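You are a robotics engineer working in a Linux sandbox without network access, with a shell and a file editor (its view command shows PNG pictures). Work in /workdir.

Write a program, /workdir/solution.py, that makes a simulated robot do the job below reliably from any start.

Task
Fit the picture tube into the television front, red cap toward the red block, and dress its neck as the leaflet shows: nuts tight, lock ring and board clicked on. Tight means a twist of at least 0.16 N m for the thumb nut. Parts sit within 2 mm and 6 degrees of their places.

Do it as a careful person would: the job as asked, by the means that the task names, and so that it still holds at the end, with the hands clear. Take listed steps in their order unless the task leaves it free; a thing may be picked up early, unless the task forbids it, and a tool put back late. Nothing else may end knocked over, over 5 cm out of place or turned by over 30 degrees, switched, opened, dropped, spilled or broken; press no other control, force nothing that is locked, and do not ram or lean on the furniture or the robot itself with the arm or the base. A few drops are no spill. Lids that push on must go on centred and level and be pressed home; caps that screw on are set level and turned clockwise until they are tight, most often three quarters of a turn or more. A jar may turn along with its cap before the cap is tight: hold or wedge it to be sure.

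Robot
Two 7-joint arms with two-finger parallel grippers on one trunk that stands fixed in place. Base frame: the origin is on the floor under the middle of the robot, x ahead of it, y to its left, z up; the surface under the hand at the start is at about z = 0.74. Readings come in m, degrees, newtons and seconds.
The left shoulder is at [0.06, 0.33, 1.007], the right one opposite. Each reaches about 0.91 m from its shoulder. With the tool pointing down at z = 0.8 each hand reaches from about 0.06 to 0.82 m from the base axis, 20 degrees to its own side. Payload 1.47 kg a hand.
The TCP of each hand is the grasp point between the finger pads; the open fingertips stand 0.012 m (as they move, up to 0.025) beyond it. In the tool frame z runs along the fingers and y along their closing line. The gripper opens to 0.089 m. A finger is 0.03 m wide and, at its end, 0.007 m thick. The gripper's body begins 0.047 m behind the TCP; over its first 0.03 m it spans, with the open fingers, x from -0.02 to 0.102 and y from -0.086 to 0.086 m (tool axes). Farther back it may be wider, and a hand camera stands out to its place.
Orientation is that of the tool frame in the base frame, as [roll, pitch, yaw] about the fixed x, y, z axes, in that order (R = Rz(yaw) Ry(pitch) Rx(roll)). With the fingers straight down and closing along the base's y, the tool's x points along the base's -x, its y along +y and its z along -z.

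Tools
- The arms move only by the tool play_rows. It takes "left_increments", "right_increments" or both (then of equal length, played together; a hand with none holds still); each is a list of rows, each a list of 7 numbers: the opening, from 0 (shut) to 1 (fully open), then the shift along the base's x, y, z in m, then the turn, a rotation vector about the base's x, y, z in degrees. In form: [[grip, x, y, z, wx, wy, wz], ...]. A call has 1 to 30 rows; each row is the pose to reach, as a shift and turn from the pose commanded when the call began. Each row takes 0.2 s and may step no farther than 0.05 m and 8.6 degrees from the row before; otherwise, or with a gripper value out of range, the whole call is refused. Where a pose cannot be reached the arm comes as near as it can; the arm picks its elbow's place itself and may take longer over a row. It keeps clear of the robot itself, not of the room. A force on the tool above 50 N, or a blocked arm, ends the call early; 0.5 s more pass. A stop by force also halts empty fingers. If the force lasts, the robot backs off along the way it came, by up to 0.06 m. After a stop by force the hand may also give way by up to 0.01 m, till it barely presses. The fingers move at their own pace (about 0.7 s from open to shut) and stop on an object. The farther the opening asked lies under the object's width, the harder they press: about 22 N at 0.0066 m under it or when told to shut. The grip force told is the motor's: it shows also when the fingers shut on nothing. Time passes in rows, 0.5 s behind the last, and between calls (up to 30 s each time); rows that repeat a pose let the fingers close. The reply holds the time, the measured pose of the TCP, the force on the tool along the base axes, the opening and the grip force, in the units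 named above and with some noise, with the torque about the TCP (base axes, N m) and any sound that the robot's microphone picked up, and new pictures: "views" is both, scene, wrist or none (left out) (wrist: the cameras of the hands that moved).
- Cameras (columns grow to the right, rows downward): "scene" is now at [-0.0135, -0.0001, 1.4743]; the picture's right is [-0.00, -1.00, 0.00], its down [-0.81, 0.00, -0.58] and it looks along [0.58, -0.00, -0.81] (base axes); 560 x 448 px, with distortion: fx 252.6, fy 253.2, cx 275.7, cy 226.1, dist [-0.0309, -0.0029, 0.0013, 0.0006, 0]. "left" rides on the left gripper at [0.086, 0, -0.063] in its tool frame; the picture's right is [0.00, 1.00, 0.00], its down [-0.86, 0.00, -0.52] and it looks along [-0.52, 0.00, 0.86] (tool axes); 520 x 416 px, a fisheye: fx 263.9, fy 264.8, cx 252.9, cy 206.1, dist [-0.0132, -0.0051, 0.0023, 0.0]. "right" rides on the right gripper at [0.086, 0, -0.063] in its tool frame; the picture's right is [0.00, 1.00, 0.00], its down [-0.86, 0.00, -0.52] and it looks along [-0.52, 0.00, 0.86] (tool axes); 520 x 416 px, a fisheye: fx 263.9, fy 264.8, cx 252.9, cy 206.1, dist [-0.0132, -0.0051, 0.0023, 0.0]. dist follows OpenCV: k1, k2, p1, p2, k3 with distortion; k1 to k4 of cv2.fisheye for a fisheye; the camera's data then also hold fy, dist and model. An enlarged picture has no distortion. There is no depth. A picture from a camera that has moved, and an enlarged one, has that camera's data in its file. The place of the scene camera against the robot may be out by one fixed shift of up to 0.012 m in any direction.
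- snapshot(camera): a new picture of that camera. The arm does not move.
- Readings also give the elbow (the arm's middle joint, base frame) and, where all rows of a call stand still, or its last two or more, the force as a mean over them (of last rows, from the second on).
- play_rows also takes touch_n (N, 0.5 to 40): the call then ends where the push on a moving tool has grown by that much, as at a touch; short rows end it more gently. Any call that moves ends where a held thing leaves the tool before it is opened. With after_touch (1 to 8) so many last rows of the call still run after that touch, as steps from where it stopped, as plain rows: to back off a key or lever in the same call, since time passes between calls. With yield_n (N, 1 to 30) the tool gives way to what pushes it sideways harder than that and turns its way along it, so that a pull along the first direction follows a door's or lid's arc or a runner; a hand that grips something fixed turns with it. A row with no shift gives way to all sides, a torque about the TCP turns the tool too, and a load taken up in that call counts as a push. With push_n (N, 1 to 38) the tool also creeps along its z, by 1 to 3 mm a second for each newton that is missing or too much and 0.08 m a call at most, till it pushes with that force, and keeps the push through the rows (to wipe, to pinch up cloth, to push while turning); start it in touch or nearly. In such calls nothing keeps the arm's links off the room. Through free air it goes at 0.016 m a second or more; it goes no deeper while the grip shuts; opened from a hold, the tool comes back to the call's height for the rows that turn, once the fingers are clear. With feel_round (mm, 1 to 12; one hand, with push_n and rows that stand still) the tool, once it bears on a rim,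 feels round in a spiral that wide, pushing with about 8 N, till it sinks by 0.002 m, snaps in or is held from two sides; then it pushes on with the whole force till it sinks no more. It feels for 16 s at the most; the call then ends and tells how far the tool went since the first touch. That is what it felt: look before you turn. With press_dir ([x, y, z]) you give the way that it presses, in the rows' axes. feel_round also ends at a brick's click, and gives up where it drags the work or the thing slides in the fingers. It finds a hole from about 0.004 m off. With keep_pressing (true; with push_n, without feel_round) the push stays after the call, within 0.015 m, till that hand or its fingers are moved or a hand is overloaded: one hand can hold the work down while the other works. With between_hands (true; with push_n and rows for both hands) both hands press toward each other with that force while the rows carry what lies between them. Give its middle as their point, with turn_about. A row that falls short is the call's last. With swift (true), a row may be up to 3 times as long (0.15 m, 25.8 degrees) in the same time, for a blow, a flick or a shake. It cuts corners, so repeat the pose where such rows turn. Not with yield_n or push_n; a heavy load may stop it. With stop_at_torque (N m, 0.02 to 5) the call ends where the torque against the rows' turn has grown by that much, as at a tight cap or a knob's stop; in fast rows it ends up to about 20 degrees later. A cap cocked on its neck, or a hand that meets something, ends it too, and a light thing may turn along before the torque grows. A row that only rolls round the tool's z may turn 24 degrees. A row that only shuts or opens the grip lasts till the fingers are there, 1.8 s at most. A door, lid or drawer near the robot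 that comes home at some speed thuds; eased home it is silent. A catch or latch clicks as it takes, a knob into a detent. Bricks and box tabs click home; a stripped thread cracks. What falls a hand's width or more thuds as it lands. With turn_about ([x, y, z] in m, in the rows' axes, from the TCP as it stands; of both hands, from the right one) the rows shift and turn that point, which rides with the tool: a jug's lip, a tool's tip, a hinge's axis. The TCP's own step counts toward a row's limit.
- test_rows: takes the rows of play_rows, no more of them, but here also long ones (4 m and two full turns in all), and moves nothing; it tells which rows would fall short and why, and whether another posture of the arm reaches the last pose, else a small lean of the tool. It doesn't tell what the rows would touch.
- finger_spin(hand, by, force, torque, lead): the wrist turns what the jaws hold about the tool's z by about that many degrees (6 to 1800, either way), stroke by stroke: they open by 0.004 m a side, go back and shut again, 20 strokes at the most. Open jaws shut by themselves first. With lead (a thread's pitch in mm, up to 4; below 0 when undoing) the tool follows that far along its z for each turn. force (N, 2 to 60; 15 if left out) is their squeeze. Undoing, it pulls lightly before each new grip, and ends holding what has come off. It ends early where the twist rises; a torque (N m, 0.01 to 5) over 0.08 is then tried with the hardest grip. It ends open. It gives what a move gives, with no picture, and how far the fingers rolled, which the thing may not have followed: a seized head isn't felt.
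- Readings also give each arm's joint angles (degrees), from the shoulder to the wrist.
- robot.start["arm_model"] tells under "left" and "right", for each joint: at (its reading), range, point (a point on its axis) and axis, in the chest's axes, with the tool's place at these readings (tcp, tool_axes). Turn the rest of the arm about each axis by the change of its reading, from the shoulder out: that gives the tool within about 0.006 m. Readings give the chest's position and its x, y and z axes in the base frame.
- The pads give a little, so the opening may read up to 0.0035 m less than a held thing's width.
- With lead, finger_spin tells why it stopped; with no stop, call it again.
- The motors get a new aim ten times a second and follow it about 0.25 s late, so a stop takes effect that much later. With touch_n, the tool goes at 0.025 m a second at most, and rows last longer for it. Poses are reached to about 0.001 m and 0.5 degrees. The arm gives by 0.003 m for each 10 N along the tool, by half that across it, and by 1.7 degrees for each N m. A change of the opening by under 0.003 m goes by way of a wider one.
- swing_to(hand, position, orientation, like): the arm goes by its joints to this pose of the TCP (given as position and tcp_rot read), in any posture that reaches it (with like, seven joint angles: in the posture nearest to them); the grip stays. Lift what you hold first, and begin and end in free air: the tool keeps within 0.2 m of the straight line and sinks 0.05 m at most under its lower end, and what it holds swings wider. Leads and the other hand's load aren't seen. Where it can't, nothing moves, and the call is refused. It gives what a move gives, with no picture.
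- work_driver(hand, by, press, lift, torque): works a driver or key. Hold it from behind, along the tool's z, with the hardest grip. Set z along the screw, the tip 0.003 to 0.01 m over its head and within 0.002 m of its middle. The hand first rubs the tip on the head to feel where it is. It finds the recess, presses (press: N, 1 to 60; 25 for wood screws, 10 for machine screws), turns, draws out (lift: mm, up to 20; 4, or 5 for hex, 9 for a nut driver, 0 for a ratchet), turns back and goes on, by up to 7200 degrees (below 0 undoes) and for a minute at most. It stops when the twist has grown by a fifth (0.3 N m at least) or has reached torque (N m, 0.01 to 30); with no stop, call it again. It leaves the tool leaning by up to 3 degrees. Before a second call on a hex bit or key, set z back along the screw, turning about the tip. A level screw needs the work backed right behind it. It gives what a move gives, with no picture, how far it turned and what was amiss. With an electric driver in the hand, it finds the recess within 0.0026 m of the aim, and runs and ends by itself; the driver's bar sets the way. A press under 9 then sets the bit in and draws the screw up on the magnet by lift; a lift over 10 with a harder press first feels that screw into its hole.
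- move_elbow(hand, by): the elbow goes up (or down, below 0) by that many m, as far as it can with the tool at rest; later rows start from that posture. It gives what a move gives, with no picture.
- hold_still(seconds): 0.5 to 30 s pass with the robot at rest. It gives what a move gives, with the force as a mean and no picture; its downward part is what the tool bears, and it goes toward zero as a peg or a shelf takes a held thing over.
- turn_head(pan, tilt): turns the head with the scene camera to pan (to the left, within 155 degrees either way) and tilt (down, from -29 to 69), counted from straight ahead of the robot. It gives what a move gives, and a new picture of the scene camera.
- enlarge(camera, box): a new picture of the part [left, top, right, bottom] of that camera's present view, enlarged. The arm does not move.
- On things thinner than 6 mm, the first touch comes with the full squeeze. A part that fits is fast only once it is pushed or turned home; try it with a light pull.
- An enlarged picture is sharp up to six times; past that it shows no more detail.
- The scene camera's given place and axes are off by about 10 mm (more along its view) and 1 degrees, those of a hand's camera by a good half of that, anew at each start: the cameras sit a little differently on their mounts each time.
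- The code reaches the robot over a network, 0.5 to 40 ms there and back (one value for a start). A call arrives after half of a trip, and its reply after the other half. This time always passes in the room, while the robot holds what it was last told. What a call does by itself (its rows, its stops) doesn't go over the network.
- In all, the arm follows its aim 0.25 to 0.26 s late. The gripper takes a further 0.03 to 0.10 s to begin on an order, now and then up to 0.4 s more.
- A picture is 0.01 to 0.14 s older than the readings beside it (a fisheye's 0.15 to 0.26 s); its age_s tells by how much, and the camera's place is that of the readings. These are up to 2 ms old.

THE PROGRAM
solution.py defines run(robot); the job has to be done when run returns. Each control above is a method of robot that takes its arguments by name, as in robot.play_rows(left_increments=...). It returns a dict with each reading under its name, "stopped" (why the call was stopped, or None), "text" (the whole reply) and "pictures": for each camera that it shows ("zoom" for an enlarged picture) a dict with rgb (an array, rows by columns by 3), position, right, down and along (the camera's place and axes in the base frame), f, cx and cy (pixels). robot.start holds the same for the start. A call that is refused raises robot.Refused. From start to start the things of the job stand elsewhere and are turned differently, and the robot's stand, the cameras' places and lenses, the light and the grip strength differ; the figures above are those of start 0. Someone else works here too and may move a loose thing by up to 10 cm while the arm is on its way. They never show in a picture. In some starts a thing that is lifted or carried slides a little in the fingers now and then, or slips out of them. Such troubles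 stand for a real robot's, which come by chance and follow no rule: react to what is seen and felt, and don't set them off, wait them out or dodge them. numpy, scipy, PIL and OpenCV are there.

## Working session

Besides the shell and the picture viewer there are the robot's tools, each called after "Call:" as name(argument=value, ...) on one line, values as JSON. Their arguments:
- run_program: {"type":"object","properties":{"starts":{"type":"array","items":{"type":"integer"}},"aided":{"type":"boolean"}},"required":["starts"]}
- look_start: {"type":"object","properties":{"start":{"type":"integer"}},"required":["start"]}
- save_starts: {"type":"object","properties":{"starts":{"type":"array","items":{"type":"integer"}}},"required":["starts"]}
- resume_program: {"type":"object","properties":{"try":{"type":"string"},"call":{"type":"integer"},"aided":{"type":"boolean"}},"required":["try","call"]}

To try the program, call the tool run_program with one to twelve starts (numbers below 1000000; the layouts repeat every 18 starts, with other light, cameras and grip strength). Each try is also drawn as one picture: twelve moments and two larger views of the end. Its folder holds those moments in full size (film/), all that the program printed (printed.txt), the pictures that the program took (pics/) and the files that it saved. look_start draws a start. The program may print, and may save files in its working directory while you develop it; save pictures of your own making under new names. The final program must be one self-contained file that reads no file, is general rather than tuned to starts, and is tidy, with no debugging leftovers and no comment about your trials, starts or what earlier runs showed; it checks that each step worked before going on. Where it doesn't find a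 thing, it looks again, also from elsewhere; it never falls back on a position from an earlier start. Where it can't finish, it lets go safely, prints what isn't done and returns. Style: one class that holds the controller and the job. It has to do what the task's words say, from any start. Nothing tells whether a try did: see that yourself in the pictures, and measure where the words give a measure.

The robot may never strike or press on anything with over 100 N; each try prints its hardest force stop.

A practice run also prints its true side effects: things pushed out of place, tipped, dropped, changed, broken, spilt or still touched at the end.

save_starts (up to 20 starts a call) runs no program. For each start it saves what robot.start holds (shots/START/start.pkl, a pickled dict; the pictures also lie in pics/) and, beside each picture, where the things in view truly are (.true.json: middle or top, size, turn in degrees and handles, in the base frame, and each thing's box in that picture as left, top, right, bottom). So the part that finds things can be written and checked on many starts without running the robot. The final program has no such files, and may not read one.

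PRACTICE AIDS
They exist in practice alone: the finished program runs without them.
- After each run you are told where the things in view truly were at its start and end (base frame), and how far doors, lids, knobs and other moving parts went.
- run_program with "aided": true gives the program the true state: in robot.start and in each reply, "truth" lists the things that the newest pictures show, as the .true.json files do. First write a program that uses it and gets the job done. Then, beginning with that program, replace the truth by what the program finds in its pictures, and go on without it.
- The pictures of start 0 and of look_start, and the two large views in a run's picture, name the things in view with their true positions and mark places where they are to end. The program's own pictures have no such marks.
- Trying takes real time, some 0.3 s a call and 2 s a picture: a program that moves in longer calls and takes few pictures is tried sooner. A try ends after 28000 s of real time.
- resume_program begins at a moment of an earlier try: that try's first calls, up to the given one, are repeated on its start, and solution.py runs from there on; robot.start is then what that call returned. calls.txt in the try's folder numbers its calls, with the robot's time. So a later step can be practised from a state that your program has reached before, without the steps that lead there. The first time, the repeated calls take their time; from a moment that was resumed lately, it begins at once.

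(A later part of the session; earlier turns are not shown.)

```bash
cd /workdir && cat src/50_job.py
```

```text
    # ---- Finding the things

    def set_up(self):
        """Finds the mat, the front and the loose parts, then each hand camera's true place on its mount."""
        for _ in range(4):
            view = self.overview()
            self.mat = self.outline_mat(view)
            fronts = [] if self.mat is None else self.search([self.whole_mat(view)], FRONT, 1)
            if not fronts:
                continue
            self.front = seen = fronts[0].pose
            self.survey([self.whole_mat(view)])
            if self.calibrate("right"):
                shift = (self.front - seen)[:3, 3]
                self.scene_shift += shift
                self.mat += shift[:2]
                for thing in self.loose:
                    thing.pose = shifted(thing.pose, *shift)
                if self.calibrate("left"):
                    return
        raise RuntimeError("the cameras give no clear view of the television front on its mat")

    def outline_mat(self, view):
        """The four corners of the mat, or None."""
        mask = cv2.morphologyEx(np.uint8(self.colours(view.rgb, 1)["mat"]), cv2.MORPH_OPEN, np.ones((7, 7)))
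        outlines = cv2.findContours(mask, cv2.RETR_EXTERNAL, cv2.CHAIN_APPROX_SIMPLE)[0]
        if not outlines:
            return None
        pixels = cv2.boxPoints(cv2.minAreaRect(max(outlines, key=cv2.contourArea)))
        rays = np.c_[pixels - view.centre, np.full(4, view.focal)] * (view.pose[2, 3] - TABLE) / view.focal
        return apply(view.pose, rays)[:, :2]

    def whole_mat(self, view):
        """An area to search: a view, the middle of what it shows, and how far (mm) that extends."""
        return view, self.mat.mean(0), np.ptp(self.mat, axis=0) / 2 / MM + 120

    def sweep(self):
        """Looks over the mat and its surroundings with the hands' cameras. Returns the areas seen."""
        (near, right), (far, left) = self.mat.min(0), self.mat.max(0)
        areas = []
        for y, x in product(np.linspace(right + 0.04, left - 0.04, 5), (near + 0.06, far - 0.06)):
            hand = "left" if y > 0 else "right"
            middle = np.array([x, y, self.front[2, 3]])
            self.opening[hand] = FULL_OPENING
            self.go(hand, self.within_reach(hand, frame(*middle + 0.28 * UP, heading(middle - self.shoulder[hand])) @ FLIP))
            areas.append((self.photograph(hand, middle, 170), middle[:2], 150))
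        return areas

    def search(self, areas, kind, count):
        """Up to count loose parts of a kind that the areas show."""
        hits, things = [], []
        for view, middle, reach in areas:
            level = frame(*middle, self.front[2, 3] + kind.rest * MM)
            taken = [project(view, (self.front @ seat)[:3, 3]) for fitted, seat in self.fitted if fitted is kind]
            hits += [(self.orient(view, kind, pose), score)
                     for pose, score in self.detect(view, kind, level, reach, count=count + len(taken))
                     if all(norm(project(view, pose[:3, 3]) - pixel) > 15 for pixel in taken)]
        self.note_search(view, kind, sorted(hits, key=lambda hit: -hit[1]))
        for pose, score in sorted(hits, key=lambda hit: -hit[1]):
            if score > 0.9 and all(gap(pose, thing.pose)[0] > 1.5 * kind.radius for thing in things):
                things.append(SimpleNamespace(kind=kind, pose=pose))
        return things[:count]

    def survey(self, areas):
        kinds = [kind for kind, _ in self.todo]
        self.loose = [thing for kind in {kind.name: kind for kind in kinds}.values()
                      for thing in self.search(areas, kind, sum(other is kind for other in kinds))]

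    def find(self, kind):
        """A loose part of that kind. If none is known, the scene camera and the hands' cameras search by turns."""
        while not any(thing.kind is kind for thing in self.loose):
            if self.searches == 4:
                raise RuntimeError(f"the {kind.name} is not to be found within reach")
            self.survey(self.sweep() if self.searches % 2 else [self.whole_mat(self.overview())])
            self.searches += 1
        return next(thing for thing in self.loose if thing.kind is kind)

    def forget(self, thing):
        self.loose = [other for other in self.loose if other is not thing]

    def calibrate(self, hand):
        """Looks at the front from several sides and solves for the camera's mount and the front's pose together.

        Returns whether the views agree.
        """
        sightings, guess = [], self.front
        for twist, lean, roll, aside in CALIBRATION_VIEWS:
            stand = frame(*guess[:3, 3], heading(guess[:3, 3] - self.shoulder[hand]) + twist, lean, roll)
            self.go(hand, self.within_reach(hand, stand @ frame(0, aside * MM, 0.24) @ FLIP, 20))
            self.play(hand, [self.aim[hand]] * 2)
            reach = 15 if sightings else 45
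            view = self.photograph(hand, apply(guess, FRONT.edges[:, :3] * MM), reach)
            greens = 3 * np.maximum(view.rgb[..., [1, 1, 1]] - view.rgb[..., :1], 0)
            pose = self.detect(view, FRONT, guess, reach + 15)[0][0]
            pose = self.fit(SimpleNamespace(**vars(view) | {"rgb": greens}), SILHOUETTE, pose, FREE)[0]
            pose, share = self.fit(view, FRONT, pose, FREE)
            self.note(view, FRONT, guess, 0, pose, share, pose, share, pose)
            if share > 0.75:
                sightings.append((view, self.match(view, FRONT, pose, 2)))
                guess = frame(*pose[:3, 3], heading(pose[:, 0]))
        if len(sightings) < len(CALIBRATION_VIEWS) - 1:
            return False

        def mounted(change):
            return nudged(self.mount[hand], change[:6])

        def errors(change):
            return 3 * np.concatenate([
                self.misfit(view, view.pose @ inv(view.tool @ mounted(change)) @ nudged(guess, change[6:]), pairs)
                for view, pairs in sightings])

        change = solve(errors, np.diag([10, 10, 10, 1, 1, 1, 20, 20, 10, 0, 0, 5.0]), 15)
        self.note_calibration(hand, change, errors(change) / 3, nudged(guess, change[6:]))
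        if np.mean(np.abs(errors(change)) < 3) < 0.85:
            return False
        self.mount[hand], self.front = mounted(change), nudged(guess, change[6:])
        return True

    def track_front(self, hand, near=(0, 0)):
        """Measures the front anew by the stretch of its rim near a place in it: it slides easily.

        The rim shows several parallel edges, so the fit is begun from places an edge's width apart.
        """
        rim = RIM.edges[norm(RIM.edges[:, :2] - near, axis=1) < 135, :3]
        for reach, turn, least_share, lift in ((12, 8, 0.66, 0), (110, 45, 0.55, 0), (110, 45, 0.5, 0.07)):
            if lift:
                self.rise(hand, self.aim[hand][2, 3] + lift, 10.0)
            view = self.photograph(hand, apply(self.front, rim * MM), reach)
            starts = [self.front, self.detect(view, RIM, self.front, reach, turn, max(1.6, reach / 40))[0][0]]
            fits = [self.fit(view, RIM, start @ frame(x * MM, y * MM), LEVEL)
                    for start in starts for x, y in product((-2.5, 0, 2.5), repeat=2)]
            pose, share = max(fits, key=lambda fit: fit[1] - min(0.1, 0.02 * gap(fit[0], self.front)[0]))
            self.note(view, RIM, self.front, 0, pose, share, pose, share, pose)
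            if share > least_share:
                self.front = self.fit(view, RIM, pose, LEVEL)[0]
                return view
        raise RuntimeError("the television front is not to be seen")

    def measure_neck(self, hand):
        """Finds where the tube stands in the front; its ears have some play on the studs."""
        seat, offsets = self.fitted[0][1], []
        for twist in (-45, 45):
            yaw = heading(self.front[:3, 3] - self.shoulder[hand]) + twist
            self.go(hand, self.within_reach(hand, frame(*self.front[:3, 3] + 0.235 * UP, yaw) @ FLIP))
            view = self.track_front(hand)
            tube, share = self.fit(view, TUBE, self.front @ seat, LEVEL)
            offsets += [(inv(self.front @ seat) @ tube)[:3, 3] / MM] if share > 0.4 else []
        if not offsets:
            raise RuntimeError("the tube is not to be seen in the front")
        self.note_neck(offsets)
        self.neck = np.mean(offsets, axis=0)

    # ---- Handling a part

    def in_front(self, pose):
        return all(np.abs((inv(self.front) @ pose)[:2, 3]) < [0.105, 0.0875])

    def clear_height(self, pose):
        """How high (m) fingertips or a load must be to pass over the neck, if the pose is that of a part on it."""
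        around_neck = self.fitted and norm(pose[:2, 3] - self.front[:2, 3]) < 0.05
        return self.front[2, 3] + (NECK_TOP + 12) * MM if around_neck else 0.0

    def above(self, thing, hand, grip):
        """The pose from which the hand sees a thing well, with the fingertips over it and over the neck it is on."""
        kind = thing.kind
        top = max(thing.pose[2, 3] + (kind.height + kind.standoff) * MM, self.clear_height(thing.pose))
        return self.within_reach(hand, shifted(thing.pose @ grip, z=top - thing.pose[2, 3] - kind.hold[2] * MM))

    def approach(self, thing, seats):
        """Brings a hand over a thing and measures it there. Returns the planned move, or None if it is lost."""
        seen_by = None
        for _ in range(4):
            move = self.plan(thing, seats)
            if move is None:
                break
            above = self.above(thing, move.hand, move.grip)
            distance, angle = gap(self.aim[move.hand], above)
            if seen_by == move.hand and distance < 22 and angle < 25:
                return move
            self.opening[move.hand] = thing.kind.width + 16
            self.go(move.hand, above)
            pose = self.look(move.hand, thing.kind, thing.pose)
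            if pose is None:
                break
            thing.pose, seen_by, self.searches = pose, move.hand, 0
        self.forget(thing)
        return None

    def holds(self, hand, kind):
        return -4 < self.width(hand) - kind.width < 2.5

    def pick(self, thing, move):
        """Grips a thing and lifts it clear. Returns whether it is in the hand."""
        hand, kind, foot = move.hand, thing.kind, thing.pose[2, 3]
        goal, above = thing.pose @ move.grip, self.above(thing, hand, move.grip)
        ground = foot if self.in_front(thing.pose) else min(foot, self.front[2, 3])
        goal = shifted(goal, z=max(0.0, ground + 0.6 * MM - self.fingertips(goal, kind)))
        over = shifted(goal, z=(kind.height - kind.hold[2] + 1) * MM)
        self.move(hand, above)
        if not self.move(hand, shifted(over, z=3 * MM), 5.0, rest=1, touch_n=8.0):
            self.descend(hand, [over, goal], 4.0)
        if gap(self.tool(hand), goal)[0] < 2.5:
            self.set_grip(hand, 0)
            if kind.rest:
                # The finger that touches first tips a flat ring; once it is centred, both touch together.
                self.set_grip(hand, kind.width + 5)
                self.set_grip(hand, 0)
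            if self.holds(hand, kind):
                self.load = SimpleNamespace(hand=hand, thing=thing, grip=move.grip, pose=inv(move.grip))
                self.load.pose[[0, 2], 3] = (inv(self.tool(hand)) @ thing.pose)[[0, 2], 3]
                self.rise(hand, goal[2, 3] + max(0.035, self.clear_height(thing.pose) - foot), 6.0)
                if self.holds(hand, kind):
                    return True
        self.release(hand, kind, above[2, 3])
        return False

    def release(self, hand, kind, height):
        self.load = None
        self.set_grip(hand, kind.width + 16)
        self.rise(hand, height, 12.0)

    def check_load(self):
        """Measures how the part sits in the fingers. Returns whether it is there, and not too far askew."""
        hand, kind = self.load.hand, self.load.thing.kind
        tool = self.tool(hand)
        pose = self.look(hand, kind, tool @ self.load.pose, expected=True) if self.holds(hand, kind) else None
        if pose is None:
            return False
        self.note_load(self.load.pose, inv(tool) @ pose)
        self.load.pose = inv(tool) @ pose
        return tilt(self.load.pose @ self.load.grip) < (15 if any(kind.leans) else 7)

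    def set_down(self, spot):
        """Puts the load down at the spot, or else at a free one near it."""
        hand, thing, grip = self.load.hand, self.load.thing, inv(self.load.pose)
        kind = thing.kind
        boxes, obstacles = self.hand_boxes(kind.width + 16), self.obstacles(thing)
        others = (free @ frame(yaw=yaw) for free in self.free_spots(thing, spot[:2, 3]) for yaw in range(0, 360, kind.fits))
        spots = (each for each in chain([spot] * self.on_mat(kind, spot[:2, 3]), others)
                 if self.strain(hand, each @ grip, boxes, obstacles, 0 if each is spot else 10) < np.inf)
        for each in islice(spots, 4):
            if not self.holds(hand, kind):
                break
            if not self.travel(hand, self.within_reach(hand, shifted(each @ grip, z=0.025), 5)):
                self.descend(hand, [shifted(each @ grip, z=0.012), shifted(each @ grip, z=-0.004)], 3.0)
                if self.holds(hand, kind):
                    thing.pose = shifted(each, *(self.tool(hand) @ self.load.pose - each)[:2, 3])
                    self.release(hand, kind, self.above(thing, hand, grip)[2, 3])
                    return
        if self.holds(hand, kind):
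            raise RuntimeError(f"there is no room to put the {kind.name} down")
        self.forget(thing)
        self.release(hand, kind, self.aim[hand][2, 3])

    def resists_pull(self, hand):
        """Whether the load holds fast against a light pull."""
        pressed = self.aim[hand]
        self.move(hand, shifted(pressed, z=(2.5 + 0.3 * self.state[f"{hand}_force"][2]) * MM), 1.0, rest=3)
        return self.state[f"{hand}_force"][2] < -3.5

    def insert(self, seat):
        """Lowers the load onto its seat and presses it home. Returns whether it got there.

        A flat ring stays just high enough for the fingertips to clear the one below; it slides the rest.
        """
        hand, kind = self.load.hand, self.load.thing.kind
        height, dodge = seat[2, 3] / MM, np.zeros(2)
        boxes, obstacles = self.hand_boxes(kind.width), self.obstacles(self.load.thing)

        def tool_at(level, aside=0.0):
            pose = self.front @ shifted(seat, 0, aside * MM, (level - height) * MM) @ inv(self.load.pose)
            return shifted(pose, *dodge * MM)

        def hover(clearance=HOVER):
            return self.within_reach(hand, tool_at(kind.entry + clearance), 5)

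        for _ in range(6):
            if gap(self.aim[hand], hover())[0] > 8:
                self.travel(hand, hover())
            if not self.check_load():
                return False
            if self.strain(hand, tool_at(height + kind.drop), boxes, obstacles, 2 if kind is COIL else -4) == np.inf:
                return False
            self.track_front(hand, seat[:2, 3] / MM)
            if gap(self.aim[hand], hover())[0] > 8:
                continue
            if self.move(hand, hover(), 4.0) or self.move(hand, hover(3), 2.5, rest=2):
                continue
            way = [tool_at(140, -1.5), tool_at(height + 12, -1.5)] if kind is COIL else [tool_at(kind.entry + 1.5)]
            clear = height + 1.7 + ((self.front @ seat)[2, 3] - self.fingertips(tool_at(height), kind)) / MM
            end = np.clip(clear, height + kind.drop, SLEEVE_TOP - 2) if kind.drop else height
            self.clicked = False
            self.descend(hand, way + [tool_at(end if kind.drop else end - 2 - 0.35 * kind.press)], kind.press)
            short = (self.tool(hand)[2, 3] - tool_at(end)[2, 3]) / MM
            self.note_insert(kind, short, end - height)
            if not self.holds(hand, kind):
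                return False
            if (self.clicked or short < 2 and self.resists_pull(hand)) if kind.snaps else short < 1.5:
                return True
            dodge = dodge / 2 + (2.0 if kind is COIL else 0.6) * unit(np.array(self.state[f"{hand}_force"][:2]))
            self.rise(hand, hover()[2, 3], 5.0)
        return False

    def tighten(self, hand, seat):
        """Runs a nut down its stud in long strokes, then goes on in short steps until the twist is there."""
        boxes, obstacles = self.hand_boxes(NUT.width + 10), self.obstacles()
        square = frame(*(self.front @ seat)[:3, 3], heading(self.tool(hand)[:, 0])) @ self.grip(NUT, 0, 0)

        def turned(angle, down):
            return shifted(square @ frame(yaw=-angle), z=-down * MM)

        def last_free(way):
            angle = 0
            while (abs(self.twist(hand, square) + angle + way) < 155
                   and self.room(turned(angle + way, 5), boxes, obstacles)[0] > 5):
                angle += way
            return angle

        first, last = last_free(15), last_free(-15)
        angle, room_to_turn, total, snug, excess = 0.0, 0.0, 0.0, False, 0.0
        while excess < 0.07:
            if room_to_turn < 10:
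                down = min(0.3 + total / 360, 5.3)
                self.opening[hand] = NUT.width + 10
                back = between(self.aim[hand], turned(first, down), 2.0, 22.0, first - angle)
                self.play(hand, [self.aim[hand], *back], swift=True)
                self.set_grip(hand, 0)
                angle, room_to_turn = first, first - last
            if total > FREE_RUN + 900 or room_to_turn < 10 or not self.holds(hand, NUT):
                raise RuntimeError("a thumb nut does not come tight")
            span = 9.0 if snug else min(room_to_turn, FREE_RUN - total)
            stroke = between(turned(angle, down), turned(angle - span, down), turn=9.0 if snug else 22.0, spin=-span)
            stopped = self.play(hand, stroke, **{} if snug else {"swift": True, "stop_at_torque": 0.15})
            if stopped:
                span = span / 2 - wrap(heading(self.tool(hand)[:, 0]) - heading(turned(angle - span / 2, 0)[:, 0]))
            angle, room_to_turn, total = angle - span, 0 if stopped else room_to_turn - span, total + max(span, 1)
            twist = self.state[f"{hand}_moment"][2]
            self.note_stroke(first - last, total, stopped, twist, snug)
            snug = total > FREE_RUN - 5 or twist > 0.12
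            excess += max(0.0, twist - 0.18)
        if total < FREE_RUN / 2:
            raise RuntimeError("a thumb nut binds before it is down")

    def misplaced(self, hand, kind, seat, tolerance):
        """The pose of a part that is off its seat by more than that share of what is allowed, or else None.

        What seems off is looked at again from another side.
        """
        for again in (False, True):
            if again:
                around = self.front @ frame(yaw=-np.copysign(40, self.twist(hand, self.aim[hand]))) @ inv(self.front)
                self.travel(hand, self.within_reach(hand, around @ self.aim[hand]))
                self.track_front(hand)
            pose = self.look(hand, on_neck(kind, seat[2, 3] / MM), self.front @ seat, expected=True)
            self.note_placed(self.front @ seat, pose)
            if pose is not None and all(gap(pose, self.front @ seat) < tolerance * np.array([2.0, 6.0])):
                return None
        return pose

    def install(self, kind, place):
        """Brings one part of a kind to its place in the front and checks that it sits there. Returns the hand used."""
        seat = frame(*(place + self.neck * (0.5 if kind is COIL else 1.0)) * MM)
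        seats = [seat @ frame(yaw=yaw) for yaw in range(0, 360, kind.fits)]
        tolerance = 0.7
        for _ in range(12):
            thing = self.find(kind)
            move = self.approach(thing, seats)
            if move is None or not self.pick(thing, move):
                continue
            if kind is COIL:
                self.check_load()
            if move.seat is None or not self.insert(move.seat):
                self.set_down(move.goal if move.seat is None else thing.pose)
                continue
            thing.pose = self.front @ move.seat
            height = self.above(thing, move.hand, inv(self.load.pose))[2, 3]
            self.load = None
            try:
                if kind is NUT:
                    self.forget(thing)
                    self.tighten(move.hand, move.seat)
            finally:
                self.release(move.hand, kind, height)
            thing.pose = None if kind is NUT or kind.snaps else self.misplaced(move.hand, kind, move.seat, tolerance)
            if thing.pose is None:
                self.forget(thing)
                self.fitted.append((kind, move.seat))
                return move.hand
            tolerance = min(1.0, tolerance + 0.1)
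        raise RuntimeError(f"the {kind.name} does not go into its place")

    def run(self):
        try:
            self.set_up()
            while self.todo:
                kind, place = self.todo[0]
                hand = self.install(kind, place)
                self.todo.pop(0)
                if kind is NUT and self.todo[0][0] is not NUT:
                    self.measure_neck(hand)
        except (RuntimeError, self.robot.Refused) as problem:
            print(f"Stopped: {problem}. Not done: {', '.join(kind.name for kind, _ in self.todo)}.")
            if self.load:
                with suppress(RuntimeError, self.robot.Refused):
                    self.set_down(self.load.thing.pose)
        for hand in HANDS:
            self.park(hand)


def run(robot):
    TelevisionAssembler(robot).run()
```

```bash
cd /workdir && cat src/90_dev.py build.sh x3.py ed.py lg.sh off2.py t18.py t19.py; ls runs | tail -50; nproc
```

```text
# ======== development only ========
import pickle, time, traceback, os
def _d(p): return '%.1f %.1f %.1f y%.1f t%.1f'%(*(p[:3,3]*1000),heading(p[:,0]),tilt(p))
def _r(a,b):
    q=inv(a)@b; return '(%.2f %.2f %.2f y%.1f t%.1f)'%(*(q[:3,3]*1000),heading(q[:,0]),tilt(q))
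class Dev(TelevisionAssembler):
    n=0
    def p(s,*a):
        with open('log.txt','a') as f: print('%6.1f'%s.state['t'],*a,file=f)
    def note(s,view,kind,guess,score,kept,ks,free,fs,pose):
        s.n+=1
        s.p('  see#%d'%s.n,kind.name,'sc %.2f'%score,'kept',_r(guess,kept),'%.2f'%ks,'free',_r(kept,free),'%.2f'%fs,'FREE' if pose is free else '','@',_d(pose))
        v=dict(vars(view)); v['rgb']=cv2.imencode('.jpg',np.uint8(view.rgb+.5),[cv2.IMWRITE_JPEG_QUALITY,95,cv2.IMWRITE_JPEG_SAMPLING_FACTOR,cv2.IMWRITE_JPEG_SAMPLING_FACTOR_444])[1]
        with open('views.pkl','ab') as f: pickle.dump(dict(n=s.n,view=v,kind=kind.name,rim=kind is RIM,solids=kind.solids,guess=guess,pose=pose,t=s.state['t'],held=bool(s.load)),f)
    def note_search(s,view,kind,found):
        s.p('  search',kind.name,' | '.join('%.2f %.0f %.0f'%(sc,*p[:2,3]*1000) for p,sc in found[:6]))
        if view.tool is None and not hasattr(view,'saved'):
            view.saved=1; cv2.imwrite('top_%d.jpg'%s.state['t'],np.uint8(view.rgb[...,::-1]))
    def note_calibration(s,hand,c,e,front): s.p('calib',hand,np.round(c[:6],2),'rms %.2f in %.2f'%(np.median(abs(e))*1.48,np.mean(abs(e)<1)),_d(front))
    def note_neck(s,o): s.p('neck',np.round(o,2).tolist())
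    def note_load(s,a,b): s.p('  load change',_r(a,b),'w %.1f'%s.width(s.load.hand),'F',s.state[s.load.hand+'_finger_force'])
    def note_insert(s,k,left,drop): s.p('  insert',k.name,'left %.2f'%left,'drop %.1f'%drop,'clicked',s.clicked,'F',s.state[s.load.hand+'_force'])
    def note_stroke(s,span,t,st,tq,snug):
        if st or snug or tq>0.07: s.trace.append('%.0f:%.2f%s'%(t,tq,'S' if st else ''))
        s.span=span
    def tighten(s,hand,seat):
        s.trace=[]; s.span=0
        try: super().tighten(hand,seat)
        finally: s.p('  tighten span %.0f'%s.span,' '.join(s.trace))
    def release(s,hand,kind,height):
        super().release(hand,kind,height); s.last=hand
    def note_placed(s,a,b): s.p('  PLACED',None if b is None else _r(a,b))
    def plan(s,thing,seats):
        t=time.process_time(); m=super().plan(thing,seats)
        if m is None: s.p('plan NONE',thing.kind.name,_d(thing.pose)); return m
        s.p('plan',thing.kind.name,m.hand,'cost %.2f'%m.cost,'tw %.0f>%.0f'%(s.twist(m.hand,thing.pose@m.grip),s.twist(m.hand,m.goal@m.grip)),'lean %.0f'%tilt(m.grip),'RELAY '+_d(m.goal) if m.seat is None else '','%.1fs'%(time.process_time()-t)); return m
    def play(s,hand,poses,**o):
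        r=super().play(hand,poses,**o); st=s.state; e=(s.tool(hand)[:3,3]-poses[-1][:3,3])*1000
        line='%s n%d %s at %s err %s F %s M %s w %.1f J7 %.0f %s %s'%(hand,len(poses),o or '',_d(s.tool(hand)),np.round(e,1),st[hand+'_force'],st[hand+'_moment'],s.width(hand),st[hand+'_joint angles'][6],st.get('heard') or '',(r or '')[:110])
        with open('moves.txt','a') as f: f.write('%6.1f %s\n'%(st['t'],line))
        if st.get('heard') or (r and 'asked' not in r): s.p('  !!',line,r or '',[l for l in st['text'].split(chr(10)) if 'reach' in l])
        return r
    def install(s,kind,place):
        s.p('=====',kind.name,place); h=super().install(kind,place)
        if kind.snaps or kind is NUT:
            g=shifted(s.front@s.fitted[-1][1],z=-0.005*(kind is NUT)); s.note_placed(g,s.look(h,on_neck(kind,place[2]),g,True))
        return h
def run(robot):
    d=Dev(robot)
    if 'ONLY' in globals(): ONLY(d)
    try: d.run()
    except Exception: traceback.print_exc()
    d.p('end; cpu %.0f'%time.process_time())
#!/bin/sh
cd /workdir && cat src/10_head.py src/20_parts.py src/30_see.py src/40_move.py src/50_job.py src/90_dev.py $1 > solution.py && python -m py_compile solution.py

class Chaos:
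    """opens the fingers for a moment in the next long loaded move"""
    def __init__(s,robot): s.r=robot; s.share=None
    def __getattr__(s,n): return getattr(s.r,n)
    def play_rows(s,**k):
        key=[n for n in k if n.endswith('increments')][0]; rows=k[key]
        if s.share is not None and len(rows)>=8 and rows[0][0]==0:
            i=int(s.share*(len(rows)-3)); s.share=None
            rows=[list(r) for r in rows[:i+4]]
            for r in rows[i:i+2]: r[0]=min(1,s.width+0.1)
            k[key]=rows; s.r.play_rows(**k)
            return s.r.play_rows(**{key:[[0]*7]*3})
        return s.r.play_rows(**k)
def ONLY(d):
    d.run=lambda:None
    d.robot=Chaos(d.robot)
    d.set_up(); d.install(TUBE,(0,0,4))
    tilted=d.front[0,3]>0.49
    rng=np.random.default_rng(int(d.front[0,3]*1e5))
    order=[STEPS[i] for i in (15,6,14,1,2,3,4,7,8,9,10,11,12,13,5)]
    for kind,place in order:
      try:
        seat=frame(*np.array(place)*MM); seats=[seat@frame(yaw=y) for y in range(0,360,kind.fits)]
        if not any(t.kind is kind for t in d.loose): continue
        thing=d.find(kind); move=d.approach(thing,seats)
        if move is None or not d.pick(thing,move): continue
        h=move.hand; d.robot.width=kind.width/89
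        if tilted and kind.name in("board","lock ring","yoke","coil"):
            y={'board':0.30,'yoke':0.12,'lock ring':-0.02,'coil':0.42}[kind.name]; x=d.mat[:,0].min()+(0.06 if kind is not COIL else 0.2)
            if h=='right': y=min(y,0.12)
            g=frame(x,y,0.747+0.15,heading(np.array([x,y,0])-d.shoulder[h]))@FLIP
            d.travel(h,g); g=frame(x,y,0.747+(0.09 if kind is COIL else 0.07),heading(g[:,0]),-75)@FLIP
            d.p('turn',d.move(h,shifted(g,z=0.08)),d.move(h,g),d.state[h+'_joint angles']); d.set_grip(h,kind.width+16); d.load=None
            d.move(h,frame(x,y,0.747+0.22,heading(g[:,0]))@FLIP)
        else:
            d.robot.share=sh=rng.uniform(0.2,1)
            goal=d.front@shifted(seat,z=(kind.entry+10-place[2])*MM)@move.grip if move.seat is not None else shifted(move.goal@move.grip,z=.025)
            if move.seat is not None: goal=d.front@shifted(move.seat,z=(kind.entry+10-place[2])*MM)@move.grip
            d.travel(h,d.within_reach(h,goal)); d.p('DROP',kind.name,'%.2f'%sh,_d(d.tool(h)),d.state.get('heard'))
            d.load=None; d.set_grip(h,60); d.rise(h,1.0,20)
        d.forget(thing)
      except Exception: traceback.print_exc()
    v=d.overview(); cv2.imwrite('end_top.jpg',np.uint8(v.rgb[...,::-1]))
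    pickle.dump((v.pose,v.centre,v.focal,d.front,d.mat,d.mount),open('end_top.pkl','wb'))
    for v,m,r in d.sweep(): d.note(v,FRONT,d.front,0,d.front,0,d.front,0,d.front)
def sub(f,a,b):
    f='/workdir/src/'+{'H':'10_head.py','P':'20_parts.py','S':'30_see.py','M':'40_move.py','J':'50_job.py','D':'90_dev.py'}[f]
    s=open(f).read(); assert s.count(a)==1,(f,a,s.count(a)); open(f,'w').write(s.replace(a,b,1))
#!/bin/sh
# short log: lg.sh run
grep -v "search\|television front sc" runs/$1/log.txt | sed -e 's/ kept / k/; s/ free / f/; s/ @ .*//' | cut -c1-${2:-170}
import pickle,sys,time,numpy as np,cv2
from meas import sheet
exec(''.join(open('src/'+f).read() for f in['10_head.py','20_parts.py','30_see.py','40_move.py','50_job.py']))
np.set_printoptions(precision=2,suppress=True,linewidth=200)
A=TelevisionAssembler.__new__(TelevisionAssembler)
def _d(p): return '%.1f %.1f %.1f y%.1f t%.1f'%(*(p[:3,3]*1000),heading(p[:,0]),tilt(p))
def _r(a,b):
    q=inv(a)@b; return '(%.2f %.2f %.2f y%.1f t%.1f)'%(*(q[:3,3]*1000),heading(q[:,0]),tilt(q))
def note(view,kind,guess,score,kept,ks,free,fs,pose): print('   ',kind.name,'sc %.2f'%score,'kept',_r(guess,kept),'%.2f'%ks,'free',_r(kept,free),'%.2f'%fs,'FREE' if pose is free else '','@',_d(pose))
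A.note=note
KINDS={k.name:k for k in[FRONT,TUBE,NUT,COIL,YOKE,*MAGNETS,SPACER,LOCK,BOARD]}
def views(run):
    out={}
    with open(f'runs/{run}/views.pkl','rb') as f:
        while True:
            try: d=pickle.load(f)
            except EOFError: break
            v=SimpleNamespace(**d['view']); v.rgb=np.float32(cv2.imdecode(v.rgb,1)); d['view']=v; d['kind']=RIM if d['rim'] else KINDS.get(d['kind']); d['kind']=SimpleNamespace(**vars(d['kind'])|{'solids':d['solids']}) if 'solids' in d else d['kind']; out[d['n']]=SimpleNamespace(**d)
    return out
def draw(v,kind,pose,text='',W=520):
    S=W/max(v.rgb.shape[:2])
    im=cv2.resize(np.uint8(255*(v.rgb/255)**0.7),None,fx=S,fy=S,interpolation=cv2.INTER_AREA)
    m=A.match(v,kind,pose,2.5) if pose is not None and kind is not None else None
    if m is not None:
        for q,o,w in zip(project(v,apply(pose,m.points)),m.offset,m.weight):
            q=(q+0.5)*S-0.5
            cv2.circle(im,(int(q[0]*16),int(q[1]*16)),16,(0,255,0) if abs(o)<1.2 and w>0.2 else (255,0,255),-1,cv2.LINE_AA,4)
    cv2.putText(im,text,(5,18),0,0.55,(255,255,0),2)
    return im
if __name__=='__main__':
    W=int(sys.argv[1]); ims=[]
    for a in sys.argv[2:]:
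        run,idx=a.split(':'); V=views(run)
        for part_ in idx.split(','):
            lo,*hi=map(int,part_.split('-'))
            for i in range(lo,(hi or [lo])[0]+1): ims.append(draw(V[i].view,V[i].kind,V[i].pose,f'{run[4:]} {i}',W))
    sheet(ims,1560//W)
from off2 import *
from off2 import _d,_r
PAL=dict(mat=(0,90,60),red=(255,0,0),blue=(0,0,255),purple=(160,0,220),yellow=(255,230,0),green=(0,255,0),grey=(130,130,130),copper=(200,110,40))
def masks(rgb):
    m=A.colours(rgb,np.median(rgb[::4,::4].max(-1))+1); o=np.zeros(rgb.shape,np.uint8)
    for k,c in PAL.items(): o[m[k]]=c
    o[m['dark']]//=3
    return o
def near(run,p,n=2):
    V=[d.view for d in views(run).values()][-10:]
    V=[v for v in V if A.visible(v,np.array([p]))[0]]
    return sorted(V,key=lambda v:norm(v.pose[:2,3]-p[:2]))[:n]
if __name__=='__main__':
  ims=[]
  for run,p in [('022_start9',(.31,.071,.758)),('022_start9',(.509,.117,.771)),('022_start9',(.39,-.27,.753)),('022_start6',(.51,-.03,.76)),('022_start6',(.511,.234,.758)),('022_start6',(.347,-.048,.753)),('022_start6',(.399,.078,.78))]:
    p=np.array(p)
    for v in near(run,p,1):
        c=project(v,p); w=int(0.07*v.focal/norm(v.pose[:3,3]-p))*2
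        for im in (np.uint8(v.rgb),masks(v.rgb)): ims.append(cv2.resize(cv2.getRectSubPix(im,(w,w),tuple(map(float,c))),(390,390)))
  for run,i in [('021_start64',17)]:
    v=views(run)[i].view
    for im in (np.uint8(v.rgb),masks(v.rgb)): ims.append(cv2.resize(im,(390,390)))
  sheet(ims,4)
from off2 import *
from off2 import _d,_r
def top(run):
    pose,centre,focal,A.front,A.mat,A.mount=pickle.load(open(f'runs/{run}/end_top.pkl','rb'))
    return SimpleNamespace(pose=pose,centre=centre,focal=focal,tool=None,rgb=np.float32(cv2.imread(f'runs/{run}/end_top.jpg')[...,::-1]))
if __name__=='__main__':
  A.fitted=[]; A.note_search=lambda v,k,h:print(k.name,' | '.join('%.2f %.0f %.0f'%(sc,*p[:2,3]*1000) for p,sc in h[:7]))
  for run in ('022_start9','022_start6'):
    v=top(run); print(run)
    for k in (NUT,*MAGNETS,SPACER,LOCK,YOKE,BOARD,COIL): A.search([A.whole_mat(v)],k,7 if k is NUT else 4)
  ims=[]
  for run in ('021_start48','021_start52','021_start51'):
    for d in views(run).values():
        if d.kind.name=='yoke' and d.pose[2,3]<0.76:
            im=draw(d.view,d.kind,d.pose,run,780); S=780/max(d.view.rgb.shape[:2])
            for r,z in ((28.2,0.3),(24,6),(21,12),(19,20),(18,35)):
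                for q in project(d.view,apply(d.pose,arc(r,z,step=6)[:,:3]*MM)): cv2.circle(im,tuple(np.int32((q+.5)*S).tolist()),2,(0,255,255),-1)
            ims.append(im); break
  sheet(ims[:2],2)
003_start5
004_start5
005_start5
006_start3
007_start3
008_start3
009_start3
010_start3
011_start3
012_start3
013_start3
014_start3
015_start0
015_start1
015_start10
015_start12
015_start13
015_start15
015_start16
015_start2
015_start4
015_start6
015_start7
015_start8
016_start3
017_start3
018_start18
018_start21
018_start22
018_start26
018_start28
018_start31
019_start4
020_start43
020_start46
021_start48
021_start51
021_start52
021_start64
022_start6
022_start9
2
```

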